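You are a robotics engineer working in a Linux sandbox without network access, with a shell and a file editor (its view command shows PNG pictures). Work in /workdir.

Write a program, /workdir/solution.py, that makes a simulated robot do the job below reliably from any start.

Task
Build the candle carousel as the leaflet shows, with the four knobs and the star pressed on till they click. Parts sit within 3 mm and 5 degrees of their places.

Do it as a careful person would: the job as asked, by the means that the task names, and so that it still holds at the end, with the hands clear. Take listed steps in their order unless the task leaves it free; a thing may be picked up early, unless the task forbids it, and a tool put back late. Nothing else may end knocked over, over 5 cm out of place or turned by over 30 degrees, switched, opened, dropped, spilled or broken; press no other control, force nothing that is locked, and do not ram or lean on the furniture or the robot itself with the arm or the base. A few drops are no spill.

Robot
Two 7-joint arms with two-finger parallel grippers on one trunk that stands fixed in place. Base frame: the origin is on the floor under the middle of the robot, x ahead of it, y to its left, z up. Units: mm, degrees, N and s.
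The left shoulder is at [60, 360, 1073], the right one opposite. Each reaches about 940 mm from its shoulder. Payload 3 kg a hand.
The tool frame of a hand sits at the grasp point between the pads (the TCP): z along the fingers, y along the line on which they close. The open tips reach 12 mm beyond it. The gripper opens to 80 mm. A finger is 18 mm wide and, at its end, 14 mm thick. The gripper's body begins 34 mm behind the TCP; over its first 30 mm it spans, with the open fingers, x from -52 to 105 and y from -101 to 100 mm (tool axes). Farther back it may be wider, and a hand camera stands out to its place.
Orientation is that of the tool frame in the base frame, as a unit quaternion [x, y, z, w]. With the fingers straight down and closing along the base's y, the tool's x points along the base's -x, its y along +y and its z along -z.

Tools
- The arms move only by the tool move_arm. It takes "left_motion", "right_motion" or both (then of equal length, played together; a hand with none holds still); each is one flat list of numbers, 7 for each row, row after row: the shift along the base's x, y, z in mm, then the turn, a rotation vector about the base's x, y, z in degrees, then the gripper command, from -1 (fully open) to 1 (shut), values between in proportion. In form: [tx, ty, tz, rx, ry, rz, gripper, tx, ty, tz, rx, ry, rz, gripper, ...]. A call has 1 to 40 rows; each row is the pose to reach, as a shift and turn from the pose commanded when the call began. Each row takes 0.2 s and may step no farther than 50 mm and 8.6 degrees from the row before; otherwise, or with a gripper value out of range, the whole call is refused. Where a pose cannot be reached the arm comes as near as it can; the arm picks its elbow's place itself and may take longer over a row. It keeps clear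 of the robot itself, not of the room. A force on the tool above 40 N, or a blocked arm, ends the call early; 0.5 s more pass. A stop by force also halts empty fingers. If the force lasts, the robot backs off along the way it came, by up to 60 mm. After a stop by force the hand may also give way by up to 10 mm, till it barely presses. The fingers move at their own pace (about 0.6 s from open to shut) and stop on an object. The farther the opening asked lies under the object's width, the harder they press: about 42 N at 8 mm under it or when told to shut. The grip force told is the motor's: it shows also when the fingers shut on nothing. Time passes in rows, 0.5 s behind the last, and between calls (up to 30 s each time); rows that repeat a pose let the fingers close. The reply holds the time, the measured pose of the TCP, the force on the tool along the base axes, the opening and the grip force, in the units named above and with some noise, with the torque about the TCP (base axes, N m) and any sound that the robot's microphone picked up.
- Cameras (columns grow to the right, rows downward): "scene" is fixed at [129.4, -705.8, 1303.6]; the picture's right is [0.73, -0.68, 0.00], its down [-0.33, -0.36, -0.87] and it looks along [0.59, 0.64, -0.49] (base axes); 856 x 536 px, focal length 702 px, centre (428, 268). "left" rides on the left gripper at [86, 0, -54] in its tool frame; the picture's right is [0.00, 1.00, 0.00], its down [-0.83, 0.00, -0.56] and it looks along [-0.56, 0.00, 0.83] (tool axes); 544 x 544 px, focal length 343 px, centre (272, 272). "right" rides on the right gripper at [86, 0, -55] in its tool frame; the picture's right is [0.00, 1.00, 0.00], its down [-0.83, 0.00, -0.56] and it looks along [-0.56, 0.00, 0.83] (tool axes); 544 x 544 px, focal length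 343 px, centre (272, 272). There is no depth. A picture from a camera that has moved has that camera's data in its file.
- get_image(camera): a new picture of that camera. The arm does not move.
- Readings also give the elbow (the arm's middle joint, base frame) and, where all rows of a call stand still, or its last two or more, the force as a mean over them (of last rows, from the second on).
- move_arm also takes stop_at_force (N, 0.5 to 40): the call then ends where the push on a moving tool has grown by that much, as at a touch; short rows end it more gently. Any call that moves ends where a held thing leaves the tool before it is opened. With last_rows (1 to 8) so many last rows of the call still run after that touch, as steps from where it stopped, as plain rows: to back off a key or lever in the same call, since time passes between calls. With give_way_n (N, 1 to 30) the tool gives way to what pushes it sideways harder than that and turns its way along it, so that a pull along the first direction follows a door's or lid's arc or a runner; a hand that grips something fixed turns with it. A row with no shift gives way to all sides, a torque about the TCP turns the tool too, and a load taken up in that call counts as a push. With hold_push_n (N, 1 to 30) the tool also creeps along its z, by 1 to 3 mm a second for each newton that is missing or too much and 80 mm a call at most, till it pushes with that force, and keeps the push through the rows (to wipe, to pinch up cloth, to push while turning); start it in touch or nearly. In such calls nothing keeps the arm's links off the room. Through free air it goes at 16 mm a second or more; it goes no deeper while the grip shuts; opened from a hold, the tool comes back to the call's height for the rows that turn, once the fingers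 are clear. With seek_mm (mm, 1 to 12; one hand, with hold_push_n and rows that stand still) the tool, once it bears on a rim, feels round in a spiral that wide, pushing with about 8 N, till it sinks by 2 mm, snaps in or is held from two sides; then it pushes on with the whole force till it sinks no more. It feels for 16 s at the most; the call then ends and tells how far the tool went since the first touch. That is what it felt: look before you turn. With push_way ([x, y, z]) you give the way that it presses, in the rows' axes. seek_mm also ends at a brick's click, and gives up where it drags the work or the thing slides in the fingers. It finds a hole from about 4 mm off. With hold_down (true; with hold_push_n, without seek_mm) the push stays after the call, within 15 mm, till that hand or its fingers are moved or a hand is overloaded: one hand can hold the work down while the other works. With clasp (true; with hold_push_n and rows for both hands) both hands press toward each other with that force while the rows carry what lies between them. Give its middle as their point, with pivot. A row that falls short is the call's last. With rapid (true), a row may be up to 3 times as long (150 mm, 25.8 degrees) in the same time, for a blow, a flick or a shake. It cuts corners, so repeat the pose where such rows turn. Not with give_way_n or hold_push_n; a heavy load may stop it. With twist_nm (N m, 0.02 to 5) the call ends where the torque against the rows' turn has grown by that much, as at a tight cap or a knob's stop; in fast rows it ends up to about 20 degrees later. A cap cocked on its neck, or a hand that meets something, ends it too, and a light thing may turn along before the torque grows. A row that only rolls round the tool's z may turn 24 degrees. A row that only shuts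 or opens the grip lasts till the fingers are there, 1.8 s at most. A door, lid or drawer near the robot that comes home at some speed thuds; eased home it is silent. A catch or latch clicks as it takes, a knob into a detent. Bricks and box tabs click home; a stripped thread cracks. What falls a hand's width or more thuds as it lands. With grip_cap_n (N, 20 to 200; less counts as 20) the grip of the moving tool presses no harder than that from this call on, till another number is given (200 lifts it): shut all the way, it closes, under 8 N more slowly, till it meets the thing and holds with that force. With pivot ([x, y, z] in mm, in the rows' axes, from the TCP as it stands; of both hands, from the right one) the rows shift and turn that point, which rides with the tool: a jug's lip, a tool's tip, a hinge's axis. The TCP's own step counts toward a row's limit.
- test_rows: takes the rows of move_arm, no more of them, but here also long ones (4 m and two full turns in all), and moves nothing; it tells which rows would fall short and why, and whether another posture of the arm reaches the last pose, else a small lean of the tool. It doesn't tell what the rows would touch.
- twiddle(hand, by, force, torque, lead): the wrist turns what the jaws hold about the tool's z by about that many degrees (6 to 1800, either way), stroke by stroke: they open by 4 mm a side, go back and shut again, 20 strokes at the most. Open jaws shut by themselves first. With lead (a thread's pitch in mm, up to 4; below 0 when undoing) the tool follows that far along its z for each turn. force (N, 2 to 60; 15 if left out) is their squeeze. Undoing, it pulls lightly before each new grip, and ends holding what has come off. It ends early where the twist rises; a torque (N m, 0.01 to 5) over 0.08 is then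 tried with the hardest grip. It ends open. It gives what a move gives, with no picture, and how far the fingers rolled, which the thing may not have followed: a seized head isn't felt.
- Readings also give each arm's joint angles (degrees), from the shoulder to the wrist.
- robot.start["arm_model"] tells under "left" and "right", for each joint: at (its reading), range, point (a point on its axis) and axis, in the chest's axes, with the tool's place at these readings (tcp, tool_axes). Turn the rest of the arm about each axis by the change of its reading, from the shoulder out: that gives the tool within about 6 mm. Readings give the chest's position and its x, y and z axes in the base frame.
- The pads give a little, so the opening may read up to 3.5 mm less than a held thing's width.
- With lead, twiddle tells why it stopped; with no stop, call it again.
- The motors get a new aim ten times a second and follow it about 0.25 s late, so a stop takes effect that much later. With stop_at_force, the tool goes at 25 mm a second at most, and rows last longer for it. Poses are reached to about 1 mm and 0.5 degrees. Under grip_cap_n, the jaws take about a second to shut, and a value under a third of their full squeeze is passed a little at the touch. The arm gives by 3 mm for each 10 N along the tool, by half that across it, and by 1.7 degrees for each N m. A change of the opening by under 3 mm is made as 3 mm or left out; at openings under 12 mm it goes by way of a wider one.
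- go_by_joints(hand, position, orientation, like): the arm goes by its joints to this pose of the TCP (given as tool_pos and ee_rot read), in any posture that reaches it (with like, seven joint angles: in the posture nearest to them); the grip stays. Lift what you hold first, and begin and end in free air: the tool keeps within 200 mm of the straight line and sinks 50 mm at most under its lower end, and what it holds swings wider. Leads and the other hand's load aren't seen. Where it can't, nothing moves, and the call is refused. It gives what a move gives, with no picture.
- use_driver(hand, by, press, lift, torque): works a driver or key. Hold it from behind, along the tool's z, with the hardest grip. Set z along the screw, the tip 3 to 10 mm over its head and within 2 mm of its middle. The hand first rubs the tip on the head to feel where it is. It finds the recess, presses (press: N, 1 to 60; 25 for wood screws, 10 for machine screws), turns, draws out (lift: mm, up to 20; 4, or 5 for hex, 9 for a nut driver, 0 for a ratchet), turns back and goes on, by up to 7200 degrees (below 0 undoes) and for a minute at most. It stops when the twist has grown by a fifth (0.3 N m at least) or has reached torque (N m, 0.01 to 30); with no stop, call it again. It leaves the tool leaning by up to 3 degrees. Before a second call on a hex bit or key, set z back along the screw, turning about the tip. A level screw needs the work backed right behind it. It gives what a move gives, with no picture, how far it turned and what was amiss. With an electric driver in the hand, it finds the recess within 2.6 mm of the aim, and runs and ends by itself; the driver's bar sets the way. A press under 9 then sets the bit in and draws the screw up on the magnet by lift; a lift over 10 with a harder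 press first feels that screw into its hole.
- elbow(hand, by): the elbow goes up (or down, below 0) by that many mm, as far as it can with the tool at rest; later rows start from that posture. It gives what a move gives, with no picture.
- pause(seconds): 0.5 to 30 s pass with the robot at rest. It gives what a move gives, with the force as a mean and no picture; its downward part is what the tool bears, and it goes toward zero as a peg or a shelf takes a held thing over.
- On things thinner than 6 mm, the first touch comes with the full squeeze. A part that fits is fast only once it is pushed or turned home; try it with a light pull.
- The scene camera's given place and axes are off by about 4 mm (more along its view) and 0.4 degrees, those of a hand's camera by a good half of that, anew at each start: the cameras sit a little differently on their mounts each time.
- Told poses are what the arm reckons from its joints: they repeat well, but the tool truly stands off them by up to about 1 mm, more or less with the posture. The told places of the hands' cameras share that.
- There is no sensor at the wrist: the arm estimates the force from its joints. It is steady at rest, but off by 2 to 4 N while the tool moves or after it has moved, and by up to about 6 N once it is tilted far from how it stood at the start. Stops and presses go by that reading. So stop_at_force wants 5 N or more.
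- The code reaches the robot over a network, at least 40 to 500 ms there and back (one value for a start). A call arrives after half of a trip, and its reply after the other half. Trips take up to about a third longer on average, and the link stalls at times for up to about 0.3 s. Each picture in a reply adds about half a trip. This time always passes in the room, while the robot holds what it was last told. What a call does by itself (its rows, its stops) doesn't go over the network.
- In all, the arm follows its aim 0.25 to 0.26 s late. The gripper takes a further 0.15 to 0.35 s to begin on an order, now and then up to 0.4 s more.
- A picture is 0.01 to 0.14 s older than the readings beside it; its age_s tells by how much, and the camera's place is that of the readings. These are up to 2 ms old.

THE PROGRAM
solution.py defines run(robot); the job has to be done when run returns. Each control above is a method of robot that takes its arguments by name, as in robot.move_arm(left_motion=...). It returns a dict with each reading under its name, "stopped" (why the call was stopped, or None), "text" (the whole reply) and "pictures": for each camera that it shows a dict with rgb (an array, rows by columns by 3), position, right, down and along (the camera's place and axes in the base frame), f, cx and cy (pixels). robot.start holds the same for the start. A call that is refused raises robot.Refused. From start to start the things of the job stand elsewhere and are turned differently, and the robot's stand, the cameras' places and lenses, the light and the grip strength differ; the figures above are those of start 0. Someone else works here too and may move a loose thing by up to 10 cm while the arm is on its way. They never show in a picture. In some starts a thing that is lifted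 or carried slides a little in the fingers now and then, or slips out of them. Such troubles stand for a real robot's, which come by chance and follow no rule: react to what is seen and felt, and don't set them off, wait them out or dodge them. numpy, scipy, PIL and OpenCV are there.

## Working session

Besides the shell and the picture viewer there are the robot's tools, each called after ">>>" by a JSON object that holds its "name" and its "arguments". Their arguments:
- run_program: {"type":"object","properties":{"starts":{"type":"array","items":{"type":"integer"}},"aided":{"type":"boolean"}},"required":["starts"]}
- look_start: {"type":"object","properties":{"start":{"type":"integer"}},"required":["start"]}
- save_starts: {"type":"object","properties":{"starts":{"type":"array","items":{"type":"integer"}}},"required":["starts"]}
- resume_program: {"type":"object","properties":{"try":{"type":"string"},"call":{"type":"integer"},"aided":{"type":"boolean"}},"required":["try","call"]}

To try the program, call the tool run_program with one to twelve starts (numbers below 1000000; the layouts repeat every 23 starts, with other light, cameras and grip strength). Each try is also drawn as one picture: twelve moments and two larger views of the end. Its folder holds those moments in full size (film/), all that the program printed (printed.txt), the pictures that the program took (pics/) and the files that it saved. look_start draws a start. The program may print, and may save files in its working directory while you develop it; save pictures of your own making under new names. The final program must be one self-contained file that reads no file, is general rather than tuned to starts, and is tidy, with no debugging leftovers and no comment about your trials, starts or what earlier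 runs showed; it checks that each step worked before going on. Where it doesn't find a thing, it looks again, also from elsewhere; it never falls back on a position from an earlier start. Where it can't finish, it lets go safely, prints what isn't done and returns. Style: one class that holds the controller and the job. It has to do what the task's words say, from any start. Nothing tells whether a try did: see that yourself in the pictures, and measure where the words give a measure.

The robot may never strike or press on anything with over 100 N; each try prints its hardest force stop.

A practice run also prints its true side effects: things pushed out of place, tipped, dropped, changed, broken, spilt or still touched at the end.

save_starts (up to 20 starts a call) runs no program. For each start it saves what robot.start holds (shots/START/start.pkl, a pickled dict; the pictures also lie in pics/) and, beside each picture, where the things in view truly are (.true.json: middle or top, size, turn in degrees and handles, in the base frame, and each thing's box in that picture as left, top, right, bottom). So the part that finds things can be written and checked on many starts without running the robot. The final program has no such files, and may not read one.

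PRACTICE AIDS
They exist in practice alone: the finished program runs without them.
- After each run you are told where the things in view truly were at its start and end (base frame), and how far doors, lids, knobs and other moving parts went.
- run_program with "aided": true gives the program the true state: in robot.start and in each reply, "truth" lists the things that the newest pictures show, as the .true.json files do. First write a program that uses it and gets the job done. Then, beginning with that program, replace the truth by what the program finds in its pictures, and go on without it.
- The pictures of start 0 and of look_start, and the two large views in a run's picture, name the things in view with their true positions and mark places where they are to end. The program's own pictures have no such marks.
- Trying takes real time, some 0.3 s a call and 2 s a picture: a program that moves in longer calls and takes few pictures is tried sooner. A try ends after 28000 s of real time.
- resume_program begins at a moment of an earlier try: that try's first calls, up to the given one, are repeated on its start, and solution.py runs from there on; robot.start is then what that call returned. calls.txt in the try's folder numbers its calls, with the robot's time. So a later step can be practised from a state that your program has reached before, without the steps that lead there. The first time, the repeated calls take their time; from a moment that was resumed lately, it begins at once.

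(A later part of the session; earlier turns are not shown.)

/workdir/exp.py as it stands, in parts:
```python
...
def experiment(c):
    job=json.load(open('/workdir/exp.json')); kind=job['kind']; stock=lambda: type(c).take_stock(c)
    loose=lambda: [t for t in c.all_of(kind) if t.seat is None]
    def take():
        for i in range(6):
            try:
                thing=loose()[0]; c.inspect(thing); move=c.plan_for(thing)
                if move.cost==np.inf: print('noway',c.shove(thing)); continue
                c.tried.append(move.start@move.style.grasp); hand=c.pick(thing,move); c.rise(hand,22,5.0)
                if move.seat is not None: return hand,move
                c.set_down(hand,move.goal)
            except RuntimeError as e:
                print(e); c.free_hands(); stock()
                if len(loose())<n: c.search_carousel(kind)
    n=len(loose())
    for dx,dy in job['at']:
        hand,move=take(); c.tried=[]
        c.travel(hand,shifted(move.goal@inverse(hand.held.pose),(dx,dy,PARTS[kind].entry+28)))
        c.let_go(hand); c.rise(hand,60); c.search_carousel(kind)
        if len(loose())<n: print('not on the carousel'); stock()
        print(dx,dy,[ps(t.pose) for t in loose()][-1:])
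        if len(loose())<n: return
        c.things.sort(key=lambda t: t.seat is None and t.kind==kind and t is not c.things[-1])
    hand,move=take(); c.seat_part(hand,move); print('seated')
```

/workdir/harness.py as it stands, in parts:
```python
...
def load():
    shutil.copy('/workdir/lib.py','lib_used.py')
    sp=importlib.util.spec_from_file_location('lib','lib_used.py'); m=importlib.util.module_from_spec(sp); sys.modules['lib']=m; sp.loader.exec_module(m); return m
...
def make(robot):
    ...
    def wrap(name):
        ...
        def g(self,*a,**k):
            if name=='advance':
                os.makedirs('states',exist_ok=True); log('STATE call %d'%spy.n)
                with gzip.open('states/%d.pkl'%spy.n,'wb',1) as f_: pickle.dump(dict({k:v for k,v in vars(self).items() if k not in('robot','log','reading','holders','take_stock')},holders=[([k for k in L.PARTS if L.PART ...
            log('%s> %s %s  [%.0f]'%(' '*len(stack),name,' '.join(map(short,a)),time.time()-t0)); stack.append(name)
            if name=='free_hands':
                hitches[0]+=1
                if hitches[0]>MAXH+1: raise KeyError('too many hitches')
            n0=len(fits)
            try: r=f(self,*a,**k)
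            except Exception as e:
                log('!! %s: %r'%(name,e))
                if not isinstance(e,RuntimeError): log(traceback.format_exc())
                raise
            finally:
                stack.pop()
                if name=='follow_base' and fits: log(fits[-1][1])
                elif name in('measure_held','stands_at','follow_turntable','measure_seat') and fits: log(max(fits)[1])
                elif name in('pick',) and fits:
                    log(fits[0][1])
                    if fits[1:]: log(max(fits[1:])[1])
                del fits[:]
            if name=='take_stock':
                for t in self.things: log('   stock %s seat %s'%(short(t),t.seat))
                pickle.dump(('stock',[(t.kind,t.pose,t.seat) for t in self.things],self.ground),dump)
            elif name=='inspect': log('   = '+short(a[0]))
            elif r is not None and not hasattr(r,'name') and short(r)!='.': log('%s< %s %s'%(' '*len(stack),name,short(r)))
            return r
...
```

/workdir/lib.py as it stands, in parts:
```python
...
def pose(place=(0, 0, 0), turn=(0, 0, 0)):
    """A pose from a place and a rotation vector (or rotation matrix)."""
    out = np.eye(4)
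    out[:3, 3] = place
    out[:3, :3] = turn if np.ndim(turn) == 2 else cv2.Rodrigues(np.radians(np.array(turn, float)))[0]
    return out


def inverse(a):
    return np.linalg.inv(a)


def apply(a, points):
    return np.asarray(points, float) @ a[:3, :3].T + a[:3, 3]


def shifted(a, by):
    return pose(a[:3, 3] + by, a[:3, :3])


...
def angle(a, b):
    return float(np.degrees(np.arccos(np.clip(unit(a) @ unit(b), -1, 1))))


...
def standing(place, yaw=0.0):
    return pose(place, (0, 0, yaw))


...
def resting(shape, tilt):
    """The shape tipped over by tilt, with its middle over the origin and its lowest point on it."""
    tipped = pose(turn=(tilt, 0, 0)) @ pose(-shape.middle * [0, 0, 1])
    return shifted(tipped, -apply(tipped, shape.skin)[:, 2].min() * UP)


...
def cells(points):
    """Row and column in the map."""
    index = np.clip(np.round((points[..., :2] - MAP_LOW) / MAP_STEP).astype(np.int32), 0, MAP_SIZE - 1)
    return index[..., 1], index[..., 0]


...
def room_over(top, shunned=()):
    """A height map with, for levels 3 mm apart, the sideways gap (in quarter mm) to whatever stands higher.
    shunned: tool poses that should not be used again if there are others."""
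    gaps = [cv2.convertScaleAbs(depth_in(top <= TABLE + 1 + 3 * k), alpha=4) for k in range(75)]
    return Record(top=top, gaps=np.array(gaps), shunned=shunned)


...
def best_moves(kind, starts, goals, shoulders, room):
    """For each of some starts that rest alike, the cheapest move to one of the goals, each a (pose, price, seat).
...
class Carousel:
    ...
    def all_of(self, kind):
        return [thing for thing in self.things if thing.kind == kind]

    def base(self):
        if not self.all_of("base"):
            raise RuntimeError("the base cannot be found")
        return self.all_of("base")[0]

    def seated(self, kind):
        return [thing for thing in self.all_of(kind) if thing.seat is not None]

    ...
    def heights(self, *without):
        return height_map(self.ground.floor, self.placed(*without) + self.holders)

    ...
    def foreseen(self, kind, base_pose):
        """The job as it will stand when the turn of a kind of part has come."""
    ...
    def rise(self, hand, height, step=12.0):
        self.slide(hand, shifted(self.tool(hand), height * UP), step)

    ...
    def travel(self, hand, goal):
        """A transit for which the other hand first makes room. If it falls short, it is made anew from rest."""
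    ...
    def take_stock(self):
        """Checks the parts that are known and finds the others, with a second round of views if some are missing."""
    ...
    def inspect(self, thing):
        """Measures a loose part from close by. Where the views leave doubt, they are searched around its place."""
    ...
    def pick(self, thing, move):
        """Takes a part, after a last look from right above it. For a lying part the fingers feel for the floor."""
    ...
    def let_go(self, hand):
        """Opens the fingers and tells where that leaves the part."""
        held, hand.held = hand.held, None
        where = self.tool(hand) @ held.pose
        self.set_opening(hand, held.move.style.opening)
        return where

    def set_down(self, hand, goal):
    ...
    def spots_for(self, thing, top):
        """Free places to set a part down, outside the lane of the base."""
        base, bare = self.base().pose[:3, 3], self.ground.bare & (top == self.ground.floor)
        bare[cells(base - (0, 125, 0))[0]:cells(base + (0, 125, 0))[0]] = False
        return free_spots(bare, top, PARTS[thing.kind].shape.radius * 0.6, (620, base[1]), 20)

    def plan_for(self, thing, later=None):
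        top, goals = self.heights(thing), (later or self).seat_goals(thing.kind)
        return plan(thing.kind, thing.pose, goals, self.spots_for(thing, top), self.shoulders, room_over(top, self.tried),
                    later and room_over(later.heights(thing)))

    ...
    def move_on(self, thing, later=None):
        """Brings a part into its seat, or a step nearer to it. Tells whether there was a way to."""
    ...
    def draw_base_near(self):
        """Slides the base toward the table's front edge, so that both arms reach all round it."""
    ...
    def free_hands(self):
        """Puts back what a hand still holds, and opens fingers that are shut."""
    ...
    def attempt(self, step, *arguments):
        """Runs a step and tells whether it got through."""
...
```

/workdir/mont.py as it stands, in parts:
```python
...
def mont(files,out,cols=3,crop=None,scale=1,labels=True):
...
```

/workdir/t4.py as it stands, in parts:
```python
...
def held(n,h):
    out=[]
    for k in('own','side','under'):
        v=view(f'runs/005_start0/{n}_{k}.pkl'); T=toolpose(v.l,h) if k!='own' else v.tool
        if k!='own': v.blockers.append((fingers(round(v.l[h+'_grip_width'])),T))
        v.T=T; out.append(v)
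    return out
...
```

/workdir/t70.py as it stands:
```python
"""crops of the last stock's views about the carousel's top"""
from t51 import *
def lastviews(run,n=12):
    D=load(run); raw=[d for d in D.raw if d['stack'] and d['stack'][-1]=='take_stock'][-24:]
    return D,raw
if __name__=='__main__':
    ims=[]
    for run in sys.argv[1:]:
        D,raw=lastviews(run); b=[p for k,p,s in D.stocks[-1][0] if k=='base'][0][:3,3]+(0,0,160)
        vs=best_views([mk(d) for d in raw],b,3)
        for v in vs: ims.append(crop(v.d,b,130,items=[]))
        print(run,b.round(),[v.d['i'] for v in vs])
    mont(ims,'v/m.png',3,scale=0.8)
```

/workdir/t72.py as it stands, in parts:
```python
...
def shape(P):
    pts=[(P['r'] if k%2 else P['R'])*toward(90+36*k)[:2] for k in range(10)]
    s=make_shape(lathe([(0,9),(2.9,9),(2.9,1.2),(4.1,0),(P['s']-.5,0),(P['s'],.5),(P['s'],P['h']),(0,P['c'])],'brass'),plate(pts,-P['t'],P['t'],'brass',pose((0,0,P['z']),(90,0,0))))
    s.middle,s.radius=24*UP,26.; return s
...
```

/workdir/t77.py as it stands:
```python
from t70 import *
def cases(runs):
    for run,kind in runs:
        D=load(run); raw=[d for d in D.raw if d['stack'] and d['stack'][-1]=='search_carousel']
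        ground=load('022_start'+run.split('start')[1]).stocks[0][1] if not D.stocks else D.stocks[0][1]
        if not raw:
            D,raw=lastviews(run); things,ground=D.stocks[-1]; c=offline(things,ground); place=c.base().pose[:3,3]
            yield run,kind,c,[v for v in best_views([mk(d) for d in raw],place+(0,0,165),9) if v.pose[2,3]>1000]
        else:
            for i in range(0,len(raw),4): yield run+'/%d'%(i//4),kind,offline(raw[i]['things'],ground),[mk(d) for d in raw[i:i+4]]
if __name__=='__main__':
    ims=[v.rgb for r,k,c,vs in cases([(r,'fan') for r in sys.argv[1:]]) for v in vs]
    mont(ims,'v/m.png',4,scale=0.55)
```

>>> {"name": "resume_program", "arguments": {"try": "022_start18", "call": 436}}

```text
start 18: the program ran to its end; ended at 1146 s after 24 calls; force stops 0; side effects: none; picture: runs/027_start18/film.png
truly, at the start (base frame, mm): carousel base middle [735.0, 60.0, 758.0], turned -90.0 degrees; steel spindle middle [834.0, 247.0, 833.0], turned -93.0 degrees; white turntable middle [671.0, 456.0, 769.0], turned -169.0 degrees; fir tree middle [785.0, 291.0, 775.0], turned -118.0 degrees; fir tree middle [685.0, 193.0, 767.0], turned 70.0 degrees; fir tree middle [576.0, 278.0, 767.0], turned -168.0 degrees; turned pillar middle [835.0, -110.0, 814.0], turned -90.0 degrees; turned pillar middle [835.0, -165.0, 814.0], turned -90.0 degrees; turned pillar middle [775.0, -110.0, 814.0], turned -90.0 degrees; turned pillar middle [775.0, -165.0, 814.0], turned -90.0 degrees; red cross brace middle [790.0, -282.0, 764.0], turned -45.0 degrees; little red candle middle [680.0, -120.0, 778.0], turned -90.0 degrees; little red candle middle [680.0, -186.0, 778.0], turned -90.0 degrees; little red candle middle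 [680.0, -252.0, 778.0], turned -90.0 degrees; little red candle middle [680.0, -318.0, 778.0], turned -90.0 degrees; fan wheel middle [855.0, 428.0, 759.0], turned -75.0 degrees
truly, at the end (base frame, mm): carousel base middle [641.0, 59.0, 758.0], turned -89.0 degrees; steel spindle middle [641.0, 59.0, 843.0], turned -168.0 degrees; white turntable middle [641.0, 59.0, 795.0], turned 94.0 degrees; fir tree middle [623.0, 86.0, 815.0], turned -174.0 degrees; fir tree middle [673.0, 61.0, 815.0], turned -29.0 degrees; fir tree middle [626.0, 29.0, 815.0], turned -165.0 degrees; turned pillar middle [592.0, 9.0, 824.0], turned -69.0 degrees; turned pillar middle [590.0, 107.0, 824.0], turned -13.0 degrees; turned pillar middle [689.0, 110.0, 824.0], turned -121.0 degrees; turned pillar middle [692.0, 11.0, 824.0], turned -12.0 degrees; red cross brace middle [641.0, 59.0, 877.0], turned -44.0 degrees; little red candle middle [722.0, 61.0, 791.0], turned 152.0 degrees; little red candle middle [643.0, -22.0, 791.0], turned -43.0 degrees; little red candle middle [560.0, 57.0, 791.0], turned -59.0 degrees; little red candle middle [639.0, 140.0, 791.0], turned -44.0 degrees; fan wheel middle [641.0, 88.0, 897.0], turned -144.0 degrees
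0 8 ['(641.3 88.3 886.7 | t5.2 az-143 yaw144.1)']
in experiment
  File "<string>", line 24, in <lambda>
IndexError: list index out of range
```

```bash
cd /workdir && python - <<'E'
t=open('exp.py').read()
t=t.replace("        c.things.sort(key=lambda t: t.seat is None and t.kind==kind and t is not c.things[-1])\n","")
t=t.replace("thing=loose()[0]","thing=loose()[-1]")
open('exp.py','w').write(t)
E
echo '{"kind":"fan","at":[[3,6],[-25,10],[20,-40],[-6,-5],[5,60]]}' > exp.json
```

```text
(no output)
```

>>> {"name": "resume_program", "arguments": {"try": "022_start18", "call": 436}}

```text
start 18: the program ran to its end; ended at 1172 s after 34 calls; force stops 0; side effects: none; picture: runs/028_start18/film.png
truly, at the start (base frame, mm): carousel base middle [735.0, 60.0, 758.0], turned -90.0 degrees; steel spindle middle [834.0, 247.0, 833.0], turned -93.0 degrees; white turntable middle [671.0, 456.0, 769.0], turned -169.0 degrees; fir tree middle [785.0, 291.0, 775.0], turned -118.0 degrees; fir tree middle [685.0, 193.0, 767.0], turned 70.0 degrees; fir tree middle [576.0, 278.0, 767.0], turned -168.0 degrees; turned pillar middle [835.0, -110.0, 814.0], turned -90.0 degrees; turned pillar middle [835.0, -165.0, 814.0], turned -90.0 degrees; turned pillar middle [775.0, -110.0, 814.0], turned -90.0 degrees; turned pillar middle [775.0, -165.0, 814.0], turned -90.0 degrees; red cross brace middle [790.0, -282.0, 764.0], turned -45.0 degrees; little red candle middle [680.0, -120.0, 778.0], turned -90.0 degrees; little red candle middle [680.0, -186.0, 778.0], turned -90.0 degrees; little red candle middle [680.0, -252.0, 778.0], turned -90.0 degrees; little red candle middle [680.0, -318.0, 778.0], turned -90.0 degrees; fan wheel middle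 [855.0, 428.0, 759.0], turned -75.0 degrees
truly, at the end (base frame, mm): carousel base middle [641.0, 59.0, 758.0], turned -89.0 degrees; steel spindle middle [641.0, 59.0, 843.0], turned -168.0 degrees; white turntable middle [641.0, 59.0, 795.0], turned 94.0 degrees; fir tree middle [623.0, 86.0, 815.0], turned -174.0 degrees; fir tree middle [673.0, 61.0, 815.0], turned -29.0 degrees; fir tree middle [626.0, 29.0, 815.0], turned -165.0 degrees; turned pillar middle [592.0, 9.0, 824.0], turned -69.0 degrees; turned pillar middle [590.0, 107.0, 824.0], turned -12.0 degrees; turned pillar middle [689.0, 110.0, 824.0], turned -121.0 degrees; turned pillar middle [692.0, 11.0, 824.0], turned -12.0 degrees; red cross brace middle [640.0, 59.0, 877.0], turned -43.0 degrees; little red candle middle [722.0, 61.0, 791.0], turned 152.0 degrees; little red candle middle [643.0, -22.0, 791.0], turned -43.0 degrees; little red candle middle [560.0, 57.0, 791.0], turned -59.0 degrees; little red candle middle [639.0, 140.0, 791.0], turned -44.0 degrees; fan wheel middle [661.0, 90.0, 897.0], turned -175.0 degrees
3 6 ['(660.4 91.2 886.8 | t5.9 az-175 yaw-137.7)']
rror(f"the {kind} slipped out of the hand")
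RuntimeError: the fan slipped out of the hand
```

```bash
cd /workdir && tail -32 runs/028_start18/log.txt | sed 's/j\[[^]]*\]//' | cut -c1-220 | grep -v '^    *\(File\|raise\|~\|\^\)'
```

```text
> inspect fan(660.4 91.2 886.8 | t5.9 az-175 yaw-137.7)  [59]
 > look_at [659.2  91.1 897.8]  [59]
  #461 1156s r n15 d(-38.0 52.0 -52.0) -> [659.8, 91.2, 962.7] F[1.2, 0.0, 0.8] w79.9   
    view 7 (659.8 91.4 962.7 | t179.8 az-72 yaw-90.0)
  #463 1160s r n16 d(-0.6 -0.1 0.1) -> [658.9, 90.8, 963.1] F[-1.3, -0.1, 0.2] w79.9   
    view 8 (658.9 90.8 963.1 | t179.9 az-104 yaw-165.1)
   = fan(660.2 91.4 885.9 | t6.0 az-171 yaw-137.7)
> plan_for fan(660.2 91.4 885.9 | t6.0 az-171 yaw-137.7)  [68]
< plan_for move[0.0 arm1 seat0 open39 pick(657.2 90.9 914.2 | t174.0 az9 yaw-137.7) put(641.0 59.7 922.5 | t180.0 az31 yaw-148.5)]
> pick fan(660.2 91.4 885.9 | t6.0 az-171 yaw-137.7) move[0.0 arm1 seat0 open39 pick(657.2 90.9 914.2 | t174.0 az9 yaw-137.7) put(641.0 59.7 922.5 | t180.0 az31 yaw-148.5)]  [69]
  #465 1164s r n10 d(-1.7 0.1 -28.9) -> [657.0, 91.6, 934.1] F[-0.4, -0.5, 0.5] w38.9   
    view 9 (657.0 91.5 934.2 | t173.8 az11 yaw-137.8)
  #467 1167s r n11 d(0.4 -0.8 -19.9){'stop_at_force': 6} -> [657.4, 90.4, 914.8] F[-1.1, 1.0, 0.9] w38.9   
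  #468 1169s r n3 d(0.0 0.0 0.0) -> [657.4, 90.4, 914.8] F[-1.1, 1.1, 0.7] w22.7   
     fit pick 0.58/5333 (659.0 90.2 887.6 | t5.9 az-171 yaw-137.7) d[-1.2 -1.2  1.7]
  #469 1170s r n6 d(0.0 0.0 22.0) -> [657.2, 90.3, 936.6] F[0.5, -0.6, -0.9] w22.7   
  #470 1172s r n9 d(-41.1 -20.6 48.5) -> [635.2, 79.3, 985.1] F[-1.7, 0.1, -2.4] w0.0  stopped in row 5 (right hand): the held thing left the tool; the commanded pose is now the measured one 
Traceback (most recent call last):
  File "/workdir/harness.py", line 105, in run
    g=dict(vars(L),ps=lambda p:ps(L,p),NUMBER=number()); exec(open('/workdir/exp.py').read(),g); g['experiment'](c)
  File "<string>", line 19, in experiment
  File "/workdir/runs/028_start18/lib_used.py", line 1359, in travel
    if not self.transit(hand, goal):
  File "/workdir/runs/028_start18/lib_used.py", line 1345, in transit
    if not self.follow(hand, way + way[-1:]):
  File "/workdir/runs/028_start18/lib_used.py", line 1309, in follow
RuntimeError: the fan slipped out of the hand
```

```bash
cd /workdir && cat > exp_drop.py <<'E'
import json
def experiment(c):
    job=json.load(open('/workdir/exp.json')); kind=job['kind']; at=list(job['at']); seat=c.seat_part; n=len(c.seated(kind))
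    def drop(hand,move):
        if not at or hand.held.kind!=kind: return seat(hand,move)
        dx,dy=at.pop(0); c.travel(hand,shifted(move.goal@inverse(hand.held.pose),(dx,dy,PARTS[kind].entry+28)))
        c.let_go(hand); c.rise(hand,60); c.tried=[]; raise RuntimeError('dropped %d %d'%(dx,dy))
    c.seat_part=drop; ok=True; c.take_stock=lambda: type(c).take_stock(c); bad=0
    while len(c.seated(kind))==n and bad<3:
        k=len(at); ok=c.attempt(c.next_step,not ok); bad=0 if len(at)<k else bad+(not ok)
    print('seated' if bad<3 else 'gave up')
E
cp exp_drop.py exp.py; echo 30 > maxh.txt; echo '{"kind":"fan","at":[[-4,6],[-25,10],[20,-40],[5,60]]}' > exp.json
```

```text
(no output)
```

>>> {"name": "resume_program", "arguments": {"try": "022_start18", "call": 436}}

```text
start 18: the program ran to its end; ended at 1087 s after 0 calls; force stops 0; side effects: none; picture: runs/029_start18/film.png
truly, at the start (base frame, mm): carousel base middle [735.0, 60.0, 758.0], turned -90.0 degrees; steel spindle middle [834.0, 247.0, 833.0], turned -93.0 degrees; white turntable middle [671.0, 456.0, 769.0], turned -169.0 degrees; fir tree middle [785.0, 291.0, 775.0], turned -118.0 degrees; fir tree middle [685.0, 193.0, 767.0], turned 70.0 degrees; fir tree middle [576.0, 278.0, 767.0], turned -168.0 degrees; turned pillar middle [835.0, -110.0, 814.0], turned -90.0 degrees; turned pillar middle [835.0, -165.0, 814.0], turned -90.0 degrees; turned pillar middle [775.0, -110.0, 814.0], turned -90.0 degrees; turned pillar middle [775.0, -165.0, 814.0], turned -90.0 degrees; red cross brace middle [790.0, -282.0, 764.0], turned -45.0 degrees; little red candle middle [680.0, -120.0, 778.0], turned -90.0 degrees; little red candle middle [680.0, -186.0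, 778.0], turned -90.0 degrees; little red candle middle [680.0, -252.0, 778.0], turned -90.0 degrees; little red candle middle [680.0, -318.0, 778.0], turned -90.0 degrees; fan wheel middle [855.0, 428.0, 759.0], turned -75.0 degrees
truly, at the end (base frame, mm): carousel base middle [641.0, 59.0, 758.0], turned -89.0 degrees; steel spindle middle [641.0, 59.0, 843.0], turned -168.0 degrees; white turntable middle [641.0, 59.0, 795.0], turned 94.0 degrees; fir tree middle [623.0, 86.0, 815.0], turned -174.0 degrees; fir tree middle [673.0, 61.0, 815.0], turned -29.0 degrees; fir tree middle [626.0, 29.0, 815.0], turned -165.0 degrees; turned pillar middle [592.0, 9.0, 824.0], turned -69.0 degrees; turned pillar middle [590.0, 107.0, 824.0], turned -13.0 degrees; turned pillar middle [689.0, 110.0, 824.0], turned -121.0 degrees; turned pillar middle [691.0, 11.0, 824.0], turned -12.0 degrees; red cross brace middle [640.0, 59.0, 877.0], turned -43.0 degrees; little red candle middle [722.0, 61.0, 791.0], turned 152.0 degrees; little red candle middle [643.0, -22.0, 791.0], turned -43.0 degrees; little red candle middle [560.0, 57.0, 791.0], turned -59.0 degrees; little red candle middle [639.0, 140.0, 791.0], turned -44.0 degrees; fan wheel middle [855.0, 428.0, 759.0], turned -75.0 degrees
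^^^^^^^^^^^^^^^^^^^^^^^
AttributeError: Can't get local object 'experiment.<locals>.drop'
```

```bash
cd /workdir && sed -i "s/if k not in('robot','log','reading','holders','take_stock')}/if k not in('robot','log','reading','holders') and not callable(v)}/" harness.py && grep -c "not callable" harness.py
```

```text
1
```

>>> {"name": "resume_program", "arguments": {"try": "022_start18", "call": 436}}

```text
start 18: the program ran to its end; ended at 1880 s after 359 calls; force stops 0; side effects: none; picture: runs/030_start18/film.png
truly, at the start (base frame, mm): carousel base middle [735.0, 60.0, 758.0], turned -90.0 degrees; steel spindle middle [834.0, 247.0, 833.0], turned -93.0 degrees; white turntable middle [671.0, 456.0, 769.0], turned -169.0 degrees; fir tree middle [785.0, 291.0, 775.0], turned -118.0 degrees; fir tree middle [685.0, 193.0, 767.0], turned 70.0 degrees; fir tree middle [576.0, 278.0, 767.0], turned -168.0 degrees; turned pillar middle [835.0, -110.0, 814.0], turned -90.0 degrees; turned pillar middle [835.0, -165.0, 814.0], turned -90.0 degrees; turned pillar middle [775.0, -110.0, 814.0], turned -90.0 degrees; turned pillar middle [775.0, -165.0, 814.0], turned -90.0 degrees; red cross brace middle [790.0, -282.0, 764.0], turned -45.0 degrees; little red candle middle [680.0, -120.0, 778.0], turned -90.0 degrees; little red candle middle [680.0, -186.0, 778.0], turned -90.0 degrees; little red candle middle [680.0, -252.0, 778.0], turned -90.0 degrees; little red candle middle [680.0, -318.0, 778.0], turned -90.0 degrees; fan wheel middle [855.0, 428.0, 759.0], turned -75.0 degrees
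truly, at the end (base frame, mm): carousel base middle [641.0, 59.0, 758.0], turned -89.0 degrees; steel spindle middle [641.0, 59.0, 843.0], turned -168.0 degrees; white turntable middle [641.0, 59.0, 795.0], turned 94.0 degrees; fir tree middle [623.0, 86.0, 815.0], turned -174.0 degrees; fir tree middle [673.0, 61.0, 815.0], turned -29.0 degrees; fir tree middle [626.0, 29.0, 815.0], turned -165.0 degrees; turned pillar middle [592.0, 9.0, 824.0], turned -68.0 degrees; turned pillar middle [590.0, 107.0, 824.0], turned -13.0 degrees; turned pillar middle [689.0, 110.0, 824.0], turned -123.0 degrees; turned pillar middle [691.0, 11.0, 824.0], turned -9.0 degrees; red cross brace middle [641.0, 59.0, 877.0], turned -43.0 degrees; little red candle middle [722.0, 61.0, 791.0], turned 152.0 degrees; little red candle middle [642.0, -22.0, 791.0], turned -43.0 degrees; little red candle middle [560.0, 57.0, 791.0], turned -59.0 degrees; little red candle middle [639.0, 140.0, 791.0], turned -44.0 degrees; fan wheel middle [691.0, -16.0, 820.0], turned 145.0 degrees
Hitch: dropped -4 6
Hitch: dropped -25 10
Hitch: dropped 20 -40
Hitch: a fan cannot be found
Hitch: a fan cannot be found
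Hitch: a fan cannot be found
gave up
```

```bash
cd /workdir && python - <<'E'
from t77 import *
cs=list(cases([('030_start18','fan')])); print(len(cs))
ims=[v.rgb for r,k,c,vs in cs[:3] for v in vs]
mont(ims,'v/m.png',4,scale=0.5)
E
```

```text
5
```

View /workdir/v/m.png

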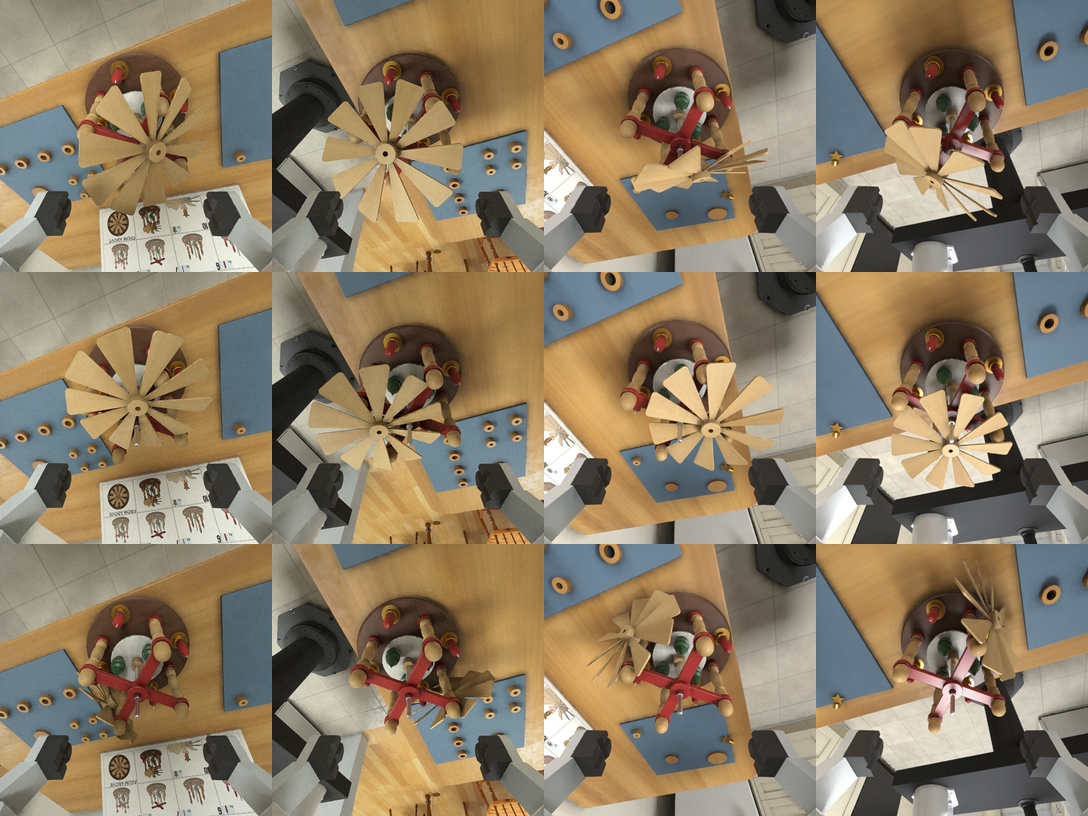

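```bash
cd /workdir && cat > exp_star.py <<'E'
def experiment(c):
    variant=(NUMBER-4600)//23; rng=np.random.default_rng(NUMBER); kind='star'; out=[]
    if variant%2==1: PARTS['star'].topples=18
    ok=False; n=0
    c.take_stock(); c.draw_base_near(); ok=True
    def step(doubt):
        if doubt: c.free_hands(); c.take_stock()
        if not c.all_of(kind): raise RuntimeError('no star')
        t=c.all_of(kind)[0]; c.inspect(t); later=c.foreseen(kind,c.base().pose)
        if t.pose[2,2]>0.9:
            out.append('U'); top=c.heights(t); spots=c.spots_for(t,top); spots=[s for s in spots if s[1]>c.base().pose[1,3]] or spots
            goals=[(shifted(standing(spots[i],rng.uniform(0,360))@resting(PARTS[kind].shape,50),4*UP),rng.uniform(0,3),None) for i in rng.integers(len(spots),size=40)]
            m=best_moves(kind,[t.pose],goals,c.shoulders,room_over(top))[0]; h=c.pick(t,m); c.rise(h,22,5.0); c.set_down(h,m.goal)
            s=c.all_of(kind)[0]; s.pose=m.goal@pose(turn=(53,0,0)); s.pose=shifted(s.pose,(c.ground.floor[cells(s.pose[:3,3])]-apply(s.pose,PARTS[kind].shape.skin)[:,2].min())*UP); c.tried=[]
        else:
            m=c.plan_for(t,later)
            out.append('x' if m.cost==np.inf else 's%d/%d'%(angle(m.goal[:3,2],UP),angle((m.start@m.style.grasp)[:3,2],-UP)) if m.goal[2,2]>0.8 else 'l'); c.move_on(t,later)
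    for i in range(13):
        ok=c.attempt(step,not ok)
        if not ok: out.append('!')
    print(' '.join(out))
E
cp exp_star.py exp.py
```

```text
(no output)
```

>>> {"name": "run_program", "arguments": {"starts": [4600,4602,4626,4629]}}

```text
start 4600: the program ran to its end; ended at 340 s after 125 calls; force stops 0; side effects: none; picture: runs/031_start4600/film.png
truly, at the start (base frame, mm): carousel base middle [785.0, -40.0, 758.0], turned -90.0 degrees; steel spindle middle [875.0, 135.0, 833.0], turned -90.0 degrees; white turntable middle [641.0, 376.0, 762.0], turned 41.0 degrees; fir tree middle [657.0, 263.0, 775.0], turned -5.0 degrees; fir tree middle [690.0, 153.0, 775.0], turned -177.0 degrees; fir tree middle [821.0, 91.0, 767.0], turned 12.0 degrees; turned pillar middle [892.0, -193.0, 814.0], turned -90.0 degrees; turned pillar middle [892.0, -248.0, 814.0], turned -90.0 degrees; turned pillar middle [832.0, -194.0, 814.0], turned -90.0 degrees; turned pillar middle [832.0, -249.0, 814.0], turned -90.0 degrees; red cross brace middle [866.0, -381.0, 764.0], turned 2.0 degrees; little red candle middle [737.0, -204.0, 778.0], turned -90.0 degrees; little red candle middle [737.0, -270.0, 778.0], turned -90.0 degrees; little red candle middle [738.0, -336.0, 778.0], turned -90.0 degrees; little red candle middle [738.0, -402.0, 778.0], turned -90.0 degrees; fan wheel middle [878.0, 310.0, 759.0], turned -127.0 degrees
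truly, at the end (base frame, mm): carousel base middle [688.0, -39.0, 758.0], turned -90.0 degrees; steel spindle middle [879.0, 144.0, 833.0], turned -91.0 degrees; white turntable middle [636.0, 388.0, 761.0], turned 42.0 degrees; fir tree middle [659.0, 268.0, 775.0], turned -4.0 degrees; fir tree middle [693.0, 158.0, 775.0], turned -176.0 degrees; fir tree middle [821.0, 91.0, 767.0], turned 12.0 degrees; turned pillar middle [892.0, -193.0, 814.0], turned -90.0 degrees; turned pillar middle [892.0, -248.0, 814.0], turned -90.0 degrees; turned pillar middle [832.0, -194.0, 814.0], turned -90.0 degrees; turned pillar middle [832.0, -249.0, 814.0], turned -90.0 degrees; red cross brace middle [866.0, -381.0, 764.0], turned 2.0 degrees; little red candle middle [737.0, -204.0, 778.0], turned -90.0 degrees; little red candle middle [737.0, -270.0, 778.0], turned -90.0 degrees; little red candle middle [738.0, -336.0, 778.0], turned -90.0 degrees; little red candle middle [738.0, -402.0, 778.0], turned -90.0 degrees; fan wheel middle [879.0, 317.0, 759.0], turned -127.0 degrees
           ^^^^^^^^
AttributeError: 'types.SimpleNamespace' object has no attribute 'arm'

start 4602: the program ran to its end; ended at 128 s after 45 calls; force stops 0; side effects: none; picture: runs/031_start4602/film.png
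truly, at the start (base frame, mm): carousel base middle [713.0, 48.0, 758.0], turned -95.0 degrees; steel spindle middle [825.0, 235.0, 833.0], turned -90.0 degrees; white turntable middle [583.0, 438.0, 763.0], turned -49.0 degrees; fir tree middle [679.0, 218.0, 775.0], turned 125.0 degrees; fir tree middle [617.0, 201.0, 775.0], turned 109.0 degrees; fir tree middle [660.0, 331.0, 775.0], turned 149.0 degrees; turned pillar middle [855.0, -110.0, 814.0], turned -90.0 degrees; turned pillar middle [855.0, -165.0, 814.0], turned -90.0 degrees; turned pillar middle [795.0, -110.0, 814.0], turned -90.0 degrees; turned pillar middle [795.0, -165.0, 814.0], turned -90.0 degrees; red cross brace middle [905.0, -305.0, 754.0], turned -138.0 degrees; little red candle middle [700.0, -120.0, 778.0], turned -90.0 degrees; little red candle middle [700.0, -186.0, 778.0], turned -90.0 degrees; little red candle middle [700.0, -252.0, 778.0], turned -90.0 degrees; little red candle middle [700.0, -318.0, 778.0], turned -90.0 degrees; fan wheel middle [818.0, 429.0, 759.0], turned -125.0 degrees
truly, at the end (base frame, mm): carousel base middle [731.0, 81.0, 758.0], turned -96.0 degrees; steel spindle middle [825.0, 235.0, 833.0], turned -90.0 degrees; white turntable middle [583.0, 438.0, 763.0], turned -49.0 degrees; fir tree middle [679.0, 218.0, 775.0], turned 125.0 degrees; fir tree middle [617.0, 201.0, 775.0], turned 109.0 degrees; fir tree middle [660.0, 331.0, 775.0], turned 149.0 degrees; turned pillar middle [855.0, -110.0, 814.0], turned -90.0 degrees; turned pillar middle [855.0, -165.0, 814.0], turned -90.0 degrees; turned pillar middle [795.0, -110.0, 814.0], turned -90.0 degrees; turned pillar middle [795.0, -165.0, 814.0], turned -90.0 degrees; red cross brace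 middle [905.0, -305.0, 754.0], turned -138.0 degrees; little red candle middle [700.0, -120.0, 778.0], turned -90.0 degrees; little red candle middle [700.0, -186.0, 778.0], turned -90.0 degrees; little red candle middle [700.0, -252.0, 778.0], turned -90.0 degrees; little red candle middle [700.0, -318.0, 778.0], turned -90.0 degrees; fan wheel middle [818.0, 429.0, 759.0], turned -125.0 degrees
 raise RuntimeError(f"the {thing.kind} {why}")
RuntimeError: the base is not where it was

start 4626: the program ran to its end; ended at 127 s after 46 calls; force stops 0; side effects: none; picture: runs/031_start4626/film.png
truly, at the start (base frame, mm): carousel base middle [754.0, 26.0, 758.0], turned -85.0 degrees; steel spindle middle [825.0, 224.0, 833.0], turned -83.0 degrees; white turntable middle [590.0, 437.0, 764.0], turned 114.0 degrees; fir tree middle [655.0, 175.0, 775.0], turned 59.0 degrees; fir tree middle [604.0, 235.0, 775.0], turned -133.0 degrees; fir tree middle [669.0, 226.0, 775.0], turned 79.0 degrees; turned pillar middle [835.0, -160.0, 814.0], turned -90.0 degrees; turned pillar middle [835.0, -215.0, 814.0], turned -90.0 degrees; turned pillar middle [775.0, -160.0, 814.0], turned -90.0 degrees; turned pillar middle [775.0, -215.0, 814.0], turned -90.0 degrees; red cross brace middle [863.0, -360.0, 756.0], turned 32.0 degrees; little red candle middle [680.0, -170.0, 778.0], turned -90.0 degrees; little red candle middle [680.0, -236.0, 778.0], turned -90.0 degrees; little red candle middle [680.0, -302.0, 778.0], turned -90.0 degrees; little red candle middle [680.0, -368.0, 778.0], turned -90.0 degrees; fan wheel middle [758.0, 369.0, 767.0], turned -83.0 degrees
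truly, at the end (base frame, mm): carousel base middle [642.0, 26.0, 758.0], turned -95.0 degrees; steel spindle middle [825.0, 224.0, 833.0], turned -83.0 degrees; white turntable middle [590.0, 437.0, 764.0], turned 114.0 degrees; fir tree middle [655.0, 175.0, 775.0], turned 59.0 degrees; fir tree middle [604.0, 235.0, 775.0], turned -133.0 degrees; fir tree middle [669.0, 226.0, 775.0], turned 79.0 degrees; turned pillar middle [835.0, -160.0, 814.0], turned -90.0 degrees; turned pillar middle [835.0, -215.0, 814.0], turned -90.0 degrees; turned pillar middle [775.0, -160.0, 814.0], turned -90.0 degrees; turned pillar middle [775.0, -215.0, 814.0], turned -90.0 degrees; red cross brace middle [863.0, -360.0, 756.0], turned 32.0 degrees; little red candle middle [680.0, -170.0, 778.0], turned -90.0 degrees; little red candle middle [680.0, -236.0, 778.0], turned -90.0 degrees; little red candle middle [680.0, -302.0, 778.0], turned -90.0 degrees; little red candle middle [680.0, -368.0, 778.0], turned -90.0 degrees; fan wheel middle [758.0, 369.0, 767.0], turned -83.0 degrees
 raise RuntimeError(f"the {thing.kind} {why}")
RuntimeError: the base is not where it was

start 4629: the program ran to its end; ended at 95 s after 31 calls; force stops 0; side effects: none; picture: runs/031_start4629/film.png
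truly, at the start (base frame, mm): carousel base middle [789.0, 13.0, 758.0], turned -90.0 degrees; steel spindle middle [829.0, 176.0, 833.0], turned -90.0 degrees; white turntable middle [642.0, 367.0, 769.0], turned -90.0 degrees; fir tree middle [743.0, 163.0, 775.0], turned -145.0 degrees; fir tree middle [791.0, 226.0, 775.0], turned 66.0 degrees; fir tree middle [663.0, 166.0, 775.0], turned -180.0 degrees; turned pillar middle [850.0, -167.0, 814.0], turned -92.0 degrees; turned pillar middle [847.0, -222.0, 814.0], turned -92.0 degrees; turned pillar middle [790.0, -165.0, 814.0], turned -92.0 degrees; turned pillar middle [787.0, -220.0, 814.0], turned -92.0 degrees; red cross brace middle [797.0, -337.0, 764.0], turned -47.0 degrees; little red candle middle [694.0, -171.0, 778.0], turned -92.0 degrees; little red candle middle [691.0, -236.0, 778.0], turned -92.0 degrees; little red candle middle [689.0, -302.0, 778.0], turned -92.0 degrees; little red candle middle [686.0, -368.0, 778.0], turned -92.0 degrees; fan wheel middle [831.0, 387.0, 759.0], turned -103.0 degrees
truly, at the end (base frame, mm): carousel base middle [719.0, -1.0, 758.0], turned -89.0 degrees; steel spindle middle [829.0, 176.0, 833.0], turned -90.0 degrees; white turntable middle [642.0, 367.0, 769.0], turned -90.0 degrees; fir tree middle [743.0, 163.0, 775.0], turned -145.0 degrees; fir tree middle [791.0, 226.0, 775.0], turned 66.0 degrees; fir tree middle [663.0, 166.0, 775.0], turned -180.0 degrees; turned pillar middle [847.0, -222.0, 814.0], turned -92.0 degrees; turned pillar middle [790.0, -165.0, 814.0], turned -92.0 degrees; turned pillar middle [787.0, -220.0, 814.0], turned -92.0 degrees; red cross brace middle [797.0, -337.0, 764.0], turned -47.0 degrees; little red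 candle middle [694.0, -171.0, 778.0], turned -92.0 degrees; little red candle middle [691.0, -236.0, 778.0], turned -92.0 degrees; little red candle middle [689.0, -302.0, 778.0], turned -92.0 degrees; little red candle middle [686.0, -368.0, 778.0], turned -92.0 degrees; fan wheel middle [831.0, 387.0, 759.0], turned -103.0 degrees; pillar knob middle [622.0, -213.0, 758.0], turned -30.0 degrees
 raise RuntimeError(f"the {thing.kind} {why}")
RuntimeError: the base is not where it was
```

```bash
cd /workdir && grep -v "view \|stock\|look_at" runs/031_start4600/log.txt | sed 's/j\[[^]]*\]//; s/; the commanded.*//' | cut -c1-210 | sed -n '14,100p' | grep -v "w\(79\|80\)\.[0-9] *$"
```

```text
> draw_base_near   [130]
 > working_place   [130]
 < working_place [686.5 -39.  742.4]
 > clear_lane [686.5 -39.  742.4]  [130]
 > inspect base(784.9 -39.1 742.4 | t0.1 az-9 yaw0.1)  [130]
   = base(784.7 -39.7 740.1 | t0.1 az-19 yaw0.2)
 > pick base(784.7 -39.7 740.1 | t0.1 az-19 yaw0.2) move[0.2 arm1 seat0 open39 pick(784.8 -39.7 774.7 | t170.1 az23 yaw-157.8) put(686.6 -39.0 776.9 | t170.1 az23 yaw-157.8)]  [152]
  #31 92s r n14 d(2.9 12.6 -23.2) -> [785.3, -39.5, 801.5] F[-0.6, 2.2, -0.6] w38.4   
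  #33 96s r n13 d(-0.5 -0.3 -26.8){'stop_at_force': 6} -> [784.2, -39.9, 773.9] F[-0.2, 0.8, -0.2] w38.4   
  #34 98s r n3 d(0.0 0.0 0.0) -> [784.2, -40.1, 773.8] F[0.0, 0.4, -0.1] w23.7   
     fit pick 0.45/4373 (784.5 -39.7 740.5 | t0.3 az-66 yaw0.1) d[-0.2 -0.   0.4]
  #35 99s r n2 d(0.0 0.0 1.5) -> [783.9, -40.1, 773.9] F[-0.4, 1.1, -4.1] w23.7   
  #36 105s r n27 d(-98.2 0.7 0.0){'stop_at_force': 12} -> [686.3, -39.3, 774.7] F[-1.7, 2.1, -5.3] w23.7   
  #37 107s r n3 d(0.0 0.0 -2.0){'stop_at_force': 7.0} -> [686.6, -39.1, 774.0] F[-1.9, 2.9, -0.9] w23.7   
 > let_go right  [169]
  #38 108s r n3 d(0.0 0.0 0.0) -> [686.3, -39.4, 773.9] F[-1.7, 2.3, -0.7] w38.7   
 < let_go (686.5 -39.2 740.3 | t0.2 az41 yaw0.3)
  #39 110s r n4 d(0.0 0.0 30.0) -> [685.8, -39.2, 803.7] F[0.7, 1.4, 0.1] w38.7   
 > inspect base(686.5 -39.2 740.0 | t0.0 az0 yaw0.3)  [172]
  #40 116s r n23 d(-235.8 -410.8 246.3) -> [450.2, -450.1, 1049.9] F[-0.5, 2.4, -0.6] w38.7   
   = base(687.9 -38.6 739.9 | t0.0 az140 yaw0.4)
> inspect star(718.5 91.5 759.5 | t101.2 az52 yaw140.7)  [183]
   = star(719.0 91.3 756.9 | t100.7 az53 yaw141.4)
> plan_for star(719.0 91.3 756.9 | t100.7 az53 yaw141.4) .  [189]
< plan_for move[16.1 arm0 seatNone open55 pick(730.8 106.7 763.9 | t165.0 az143 yaw142.6) put(780.3 170.2 764.6 | t170.9 az-132 yaw-149.2)]
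> plan_for star(719.0 91.3 756.9 | t100.7 az53 yaw141.4) .  [191]
< plan_for move[16.1 arm0 seatNone open55 pick(730.8 106.7 763.9 | t165.0 az143 yaw142.6) put(780.3 170.2 764.6 | t170.9 az-132 yaw-149.2)]
> pick star(719.0 91.3 756.9 | t100.7 az53 yaw141.4) move[16.1 arm0 seatNone open55 pick(730.8 106.7 763.9 | t165.0 az143 yaw142.6) put(780.3 170.2 764.6 | t170.9 az-132 yaw-149.2)]  [193]
  #49 142s l n12 d(-2.2 -4.0 -17.0) -> [730.3, 106.3, 802.4] F[-0.3, -1.0, -0.2] w55.0   
  #51 146s l n16 d(0.6 0.5 -42.5){'stop_at_force': 6} -> [731.0, 107.1, 762.5] F[0.1, 0.4, 1.5] w55.0  stopped in row 16 (left hand): the force on the tool changed by as much as was asked
  #52 148s l n3 d(0.0 0.0 0.0) -> [731.0, 107.1, 762.5] F[0.3, 0.4, 1.4] w39.0   
     fit pick 0.46/510 (719.6 91.0 756.8 | t100.7 az53 yaw141.3) d[ 0.6 -0.3 -0. ]
  #53 150s l n6 d(0.0 0.0 22.0) -> [731.0, 107.1, 784.3] F[0.6, 0.2, -0.4] w39.0   
> set_down left (791.2 153.8 758.5 | t103.3 az120 yaw-150.0)  [206]
  #54 154s l n18 d(49.5 63.1 63.1) -> [780.2, 169.9, 847.2] F[0.3, -0.7, 1.5] w39.0   
 > measure_held left .  [211]
     fit measure_held 0.54/610 (791.9 154.5 842.9 | t103.1 az120 yaw-150.4) d[-0.3  0.4  0.2]
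 < measure_held True
  #56 161s l n25 d(-0.6 -0.7 -85.5){'stop_at_force': 6.0} -> [780.4, 169.7, 763.2] F[-2.0, -2.1, 5.4] w39.0   
 > let_go left  [219]
  #57 162s l n3 d(0.0 0.0 0.0) -> [780.5, 169.4, 763.4] F[-1.0, -2.1, 5.5] w55.0   
 < let_go (791.9 154.3 759.0 | t103.3 az120 yaw-149.9)
  #58 164s l n5 d(0.0 0.0 40.0) -> [779.6, 169.6, 801.9] F[0.0, -0.5, 0.3] w55.0   
> inspect star(791.9 154.3 759.0 | t103.3 az120 yaw-149.9)  [228]
   = star(790.1 157.1 758.5 | t103.3 az121 yaw-151.1)
> plan_for star(790.1 157.1 758.5 | t103.3 az121 yaw-151.1) .  [235]
< plan_for move[15.5 arm0 seatNone open55 pick(780.3 173.6 762.4 | t180.0 az-84 yaw30.7) put(711.7 196.9 762.4 | t172.6 az91 yaw91.8)]
> plan_for star(790.1 157.1 758.5 | t103.3 az121 yaw-151.1) .  [236]
< plan_for move[15.5 arm0 seatNone open55 pick(780.3 173.6 762.4 | t180.0 az-84 yaw30.7) put(711.7 196.9 762.4 | t172.6 az91 yaw91.8)]
> pick star(790.1 157.1 758.5 | t103.3 az121 yaw-151.1) move[15.5 arm0 seatNone open55 pick(780.3 173.6 762.4 | t180.0 az-84 yaw30.7) put(711.7 196.9 762.4 | t172.6 az91 yaw91.8)]  [238]
  #63 180s l n18 d(0.4 -0.6 -36.5) -> [780.1, 173.9, 782.1] F[-0.4, -0.9, 0.7] w55.0   
  #65 184s l n12 d(0.3 -0.5 -23.7){'stop_at_force': 6} -> [780.6, 173.2, 760.7] F[-1.7, -1.0, 4.4] w55.0   
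  #66 186s l n3 d(0.0 0.0 0.0) -> [781.1, 173.2, 760.7] F[-1.9, -0.5, 4.3] w39.0   
     fit pick 0.32/571 (789.9 156.6 758.3 | t103.0 az121 yaw-150.9) d[-0.2 -0.4 -0.1]
  #67 188s l n6 d(0.0 0.0 22.0) -> [781.1, 173.7, 780.9] F[0.4, -1.5, 1.3] w39.0   
> set_down left (730.9 198.0 758.5 | t103.3 az180 yaw-90.0)  [259]
  #68 192s l n17 d(-69.5 23.4 9.6) -> [711.1, 196.4, 790.6] F[0.3, -1.7, -0.2] w39.0   
 > measure_held left .  [264]
     fit measure_held 0.39/636 (730.3 197.0 788.4 | t102.6 az-178 yaw-89.2) d[-0.1  0.1  5.1]
 < measure_held True
  #70 197s l n14 d(0.6 1.5 -31.1){'stop_at_force': 6.0} -> [712.1, 197.7, 762.2] F[-0.7, -1.7, 1.8] w39.0  stopped in row 14 (left hand): the force on the tool changed by as much as was asked
 > let_go left  [270]
  #71 198s l n3 d(0.0 0.0 0.0) -> [712.1, 197.6, 762.3] F[-0.5, -1.5, 1.5] w55.0   
 < let_go (731.3 197.8 760.4 | t103.8 az-180 yaw-89.8)
  #72 200s l n5 d(0.0 0.0 40.0) -> [711.7, 198.3, 802.2] F[-1.0, -2.2, 0.4] w55.0   
> inspect star(731.3 197.8 760.4 | t103.8 az-180 yaw-89.8)  [278]
   = star(730.8 196.3 758.5 | t103.3 az176 yaw-92.4)
> plan_for star(730.8 196.3 758.5 | t103.3 az176 yaw-92.4) .  [291]
< plan_for move[15.4 arm0 seatNone open55 pick(711.6 197.5 764.6 | t165.0 az-94 yaw86.3) put(783.6 175.1 764.6 | t159.3 az-91 yaw88.6)]
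> plan_for star(730.8 196.3 758.5 | t103.3 az176 yaw-92.4) .  [293]
< plan_for move[15.4 arm0 seatNone open55 pick(711.6 197.5 764.6 | t165.0 az-94 yaw86.3) put(783.6 175.1 764.6 | t159.3 az-91 yaw88.6)]
> pick star(730.8 196.3 758.5 | t103.3 az176 yaw-92.4) move[15.4 arm0 seatNone open55 pick(711.6 197.5 764.6 | t165.0 az-94 yaw86.3) put(783.6 175.1 764.6 | t159.3 az-91 yaw88.6)]  [295]
  #79 224s l n10 d(3.8 -0.1 -35.0) -> [712.2, 197.3, 784.4] F[1.4, -1.7, 1.9] w55.0   
  #81 228s l n12 d(-0.7 0.2 -23.8){'stop_at_force': 6} -> [711.7, 197.7, 762.6] F[1.1, -3.1, 5.4] w54.7   
```

```bash
cd /workdir && grep "^< plan_for\|^   = \|^!!\|^> shove" runs/031_start4600/log.txt | uniq | cut -c1-170 | sed -n '8,40p'; grep "  #" runs/031_start4600/log.txt | sed 's/j\[[^]]*\]//; s/; the commanded.*//' | awk -F'F\\[' '{split($2,a,/[],]/); if (a[1]^2+a[2]^2>30 || a[3]>8) print}' | cut -c1-170 | head
```

```text
< plan_for move[15.4 arm0 seatNone open55 pick(711.6 197.5 764.6 | t165.0 az-94 yaw86.3) put(783.6 175.1 764.6 | t159.3 az-91 yaw88.6)]
   = star(802.7 172.4 758.5 | t103.3 az177 yaw-91.6)
< plan_for move[13.6 arm0 seatNone open45 pick(774.5 173.8 761.3 | t180.0 az-42 yaw177.2) put(775.7 177.2 764.8 | t174.7 az-121 yaw148.8)]
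   = star(804.0 166.7 758.5 | t103.3 az151 yaw-121.3)
< plan_for move[9.3 arm0 seatNone open45 pick(779.4 180.6 764.8 | t146.0 az-29 yaw150.6) put(597.8 -238.4 768.8 | t119.6 az6 yaw9.1)]
   = star(605.5 -237.4 740.0 | t0.0 az-155 yaw104.5)
!! pick: AttributeError("'types.SimpleNamespace' object has no attribute 'arm'")
```

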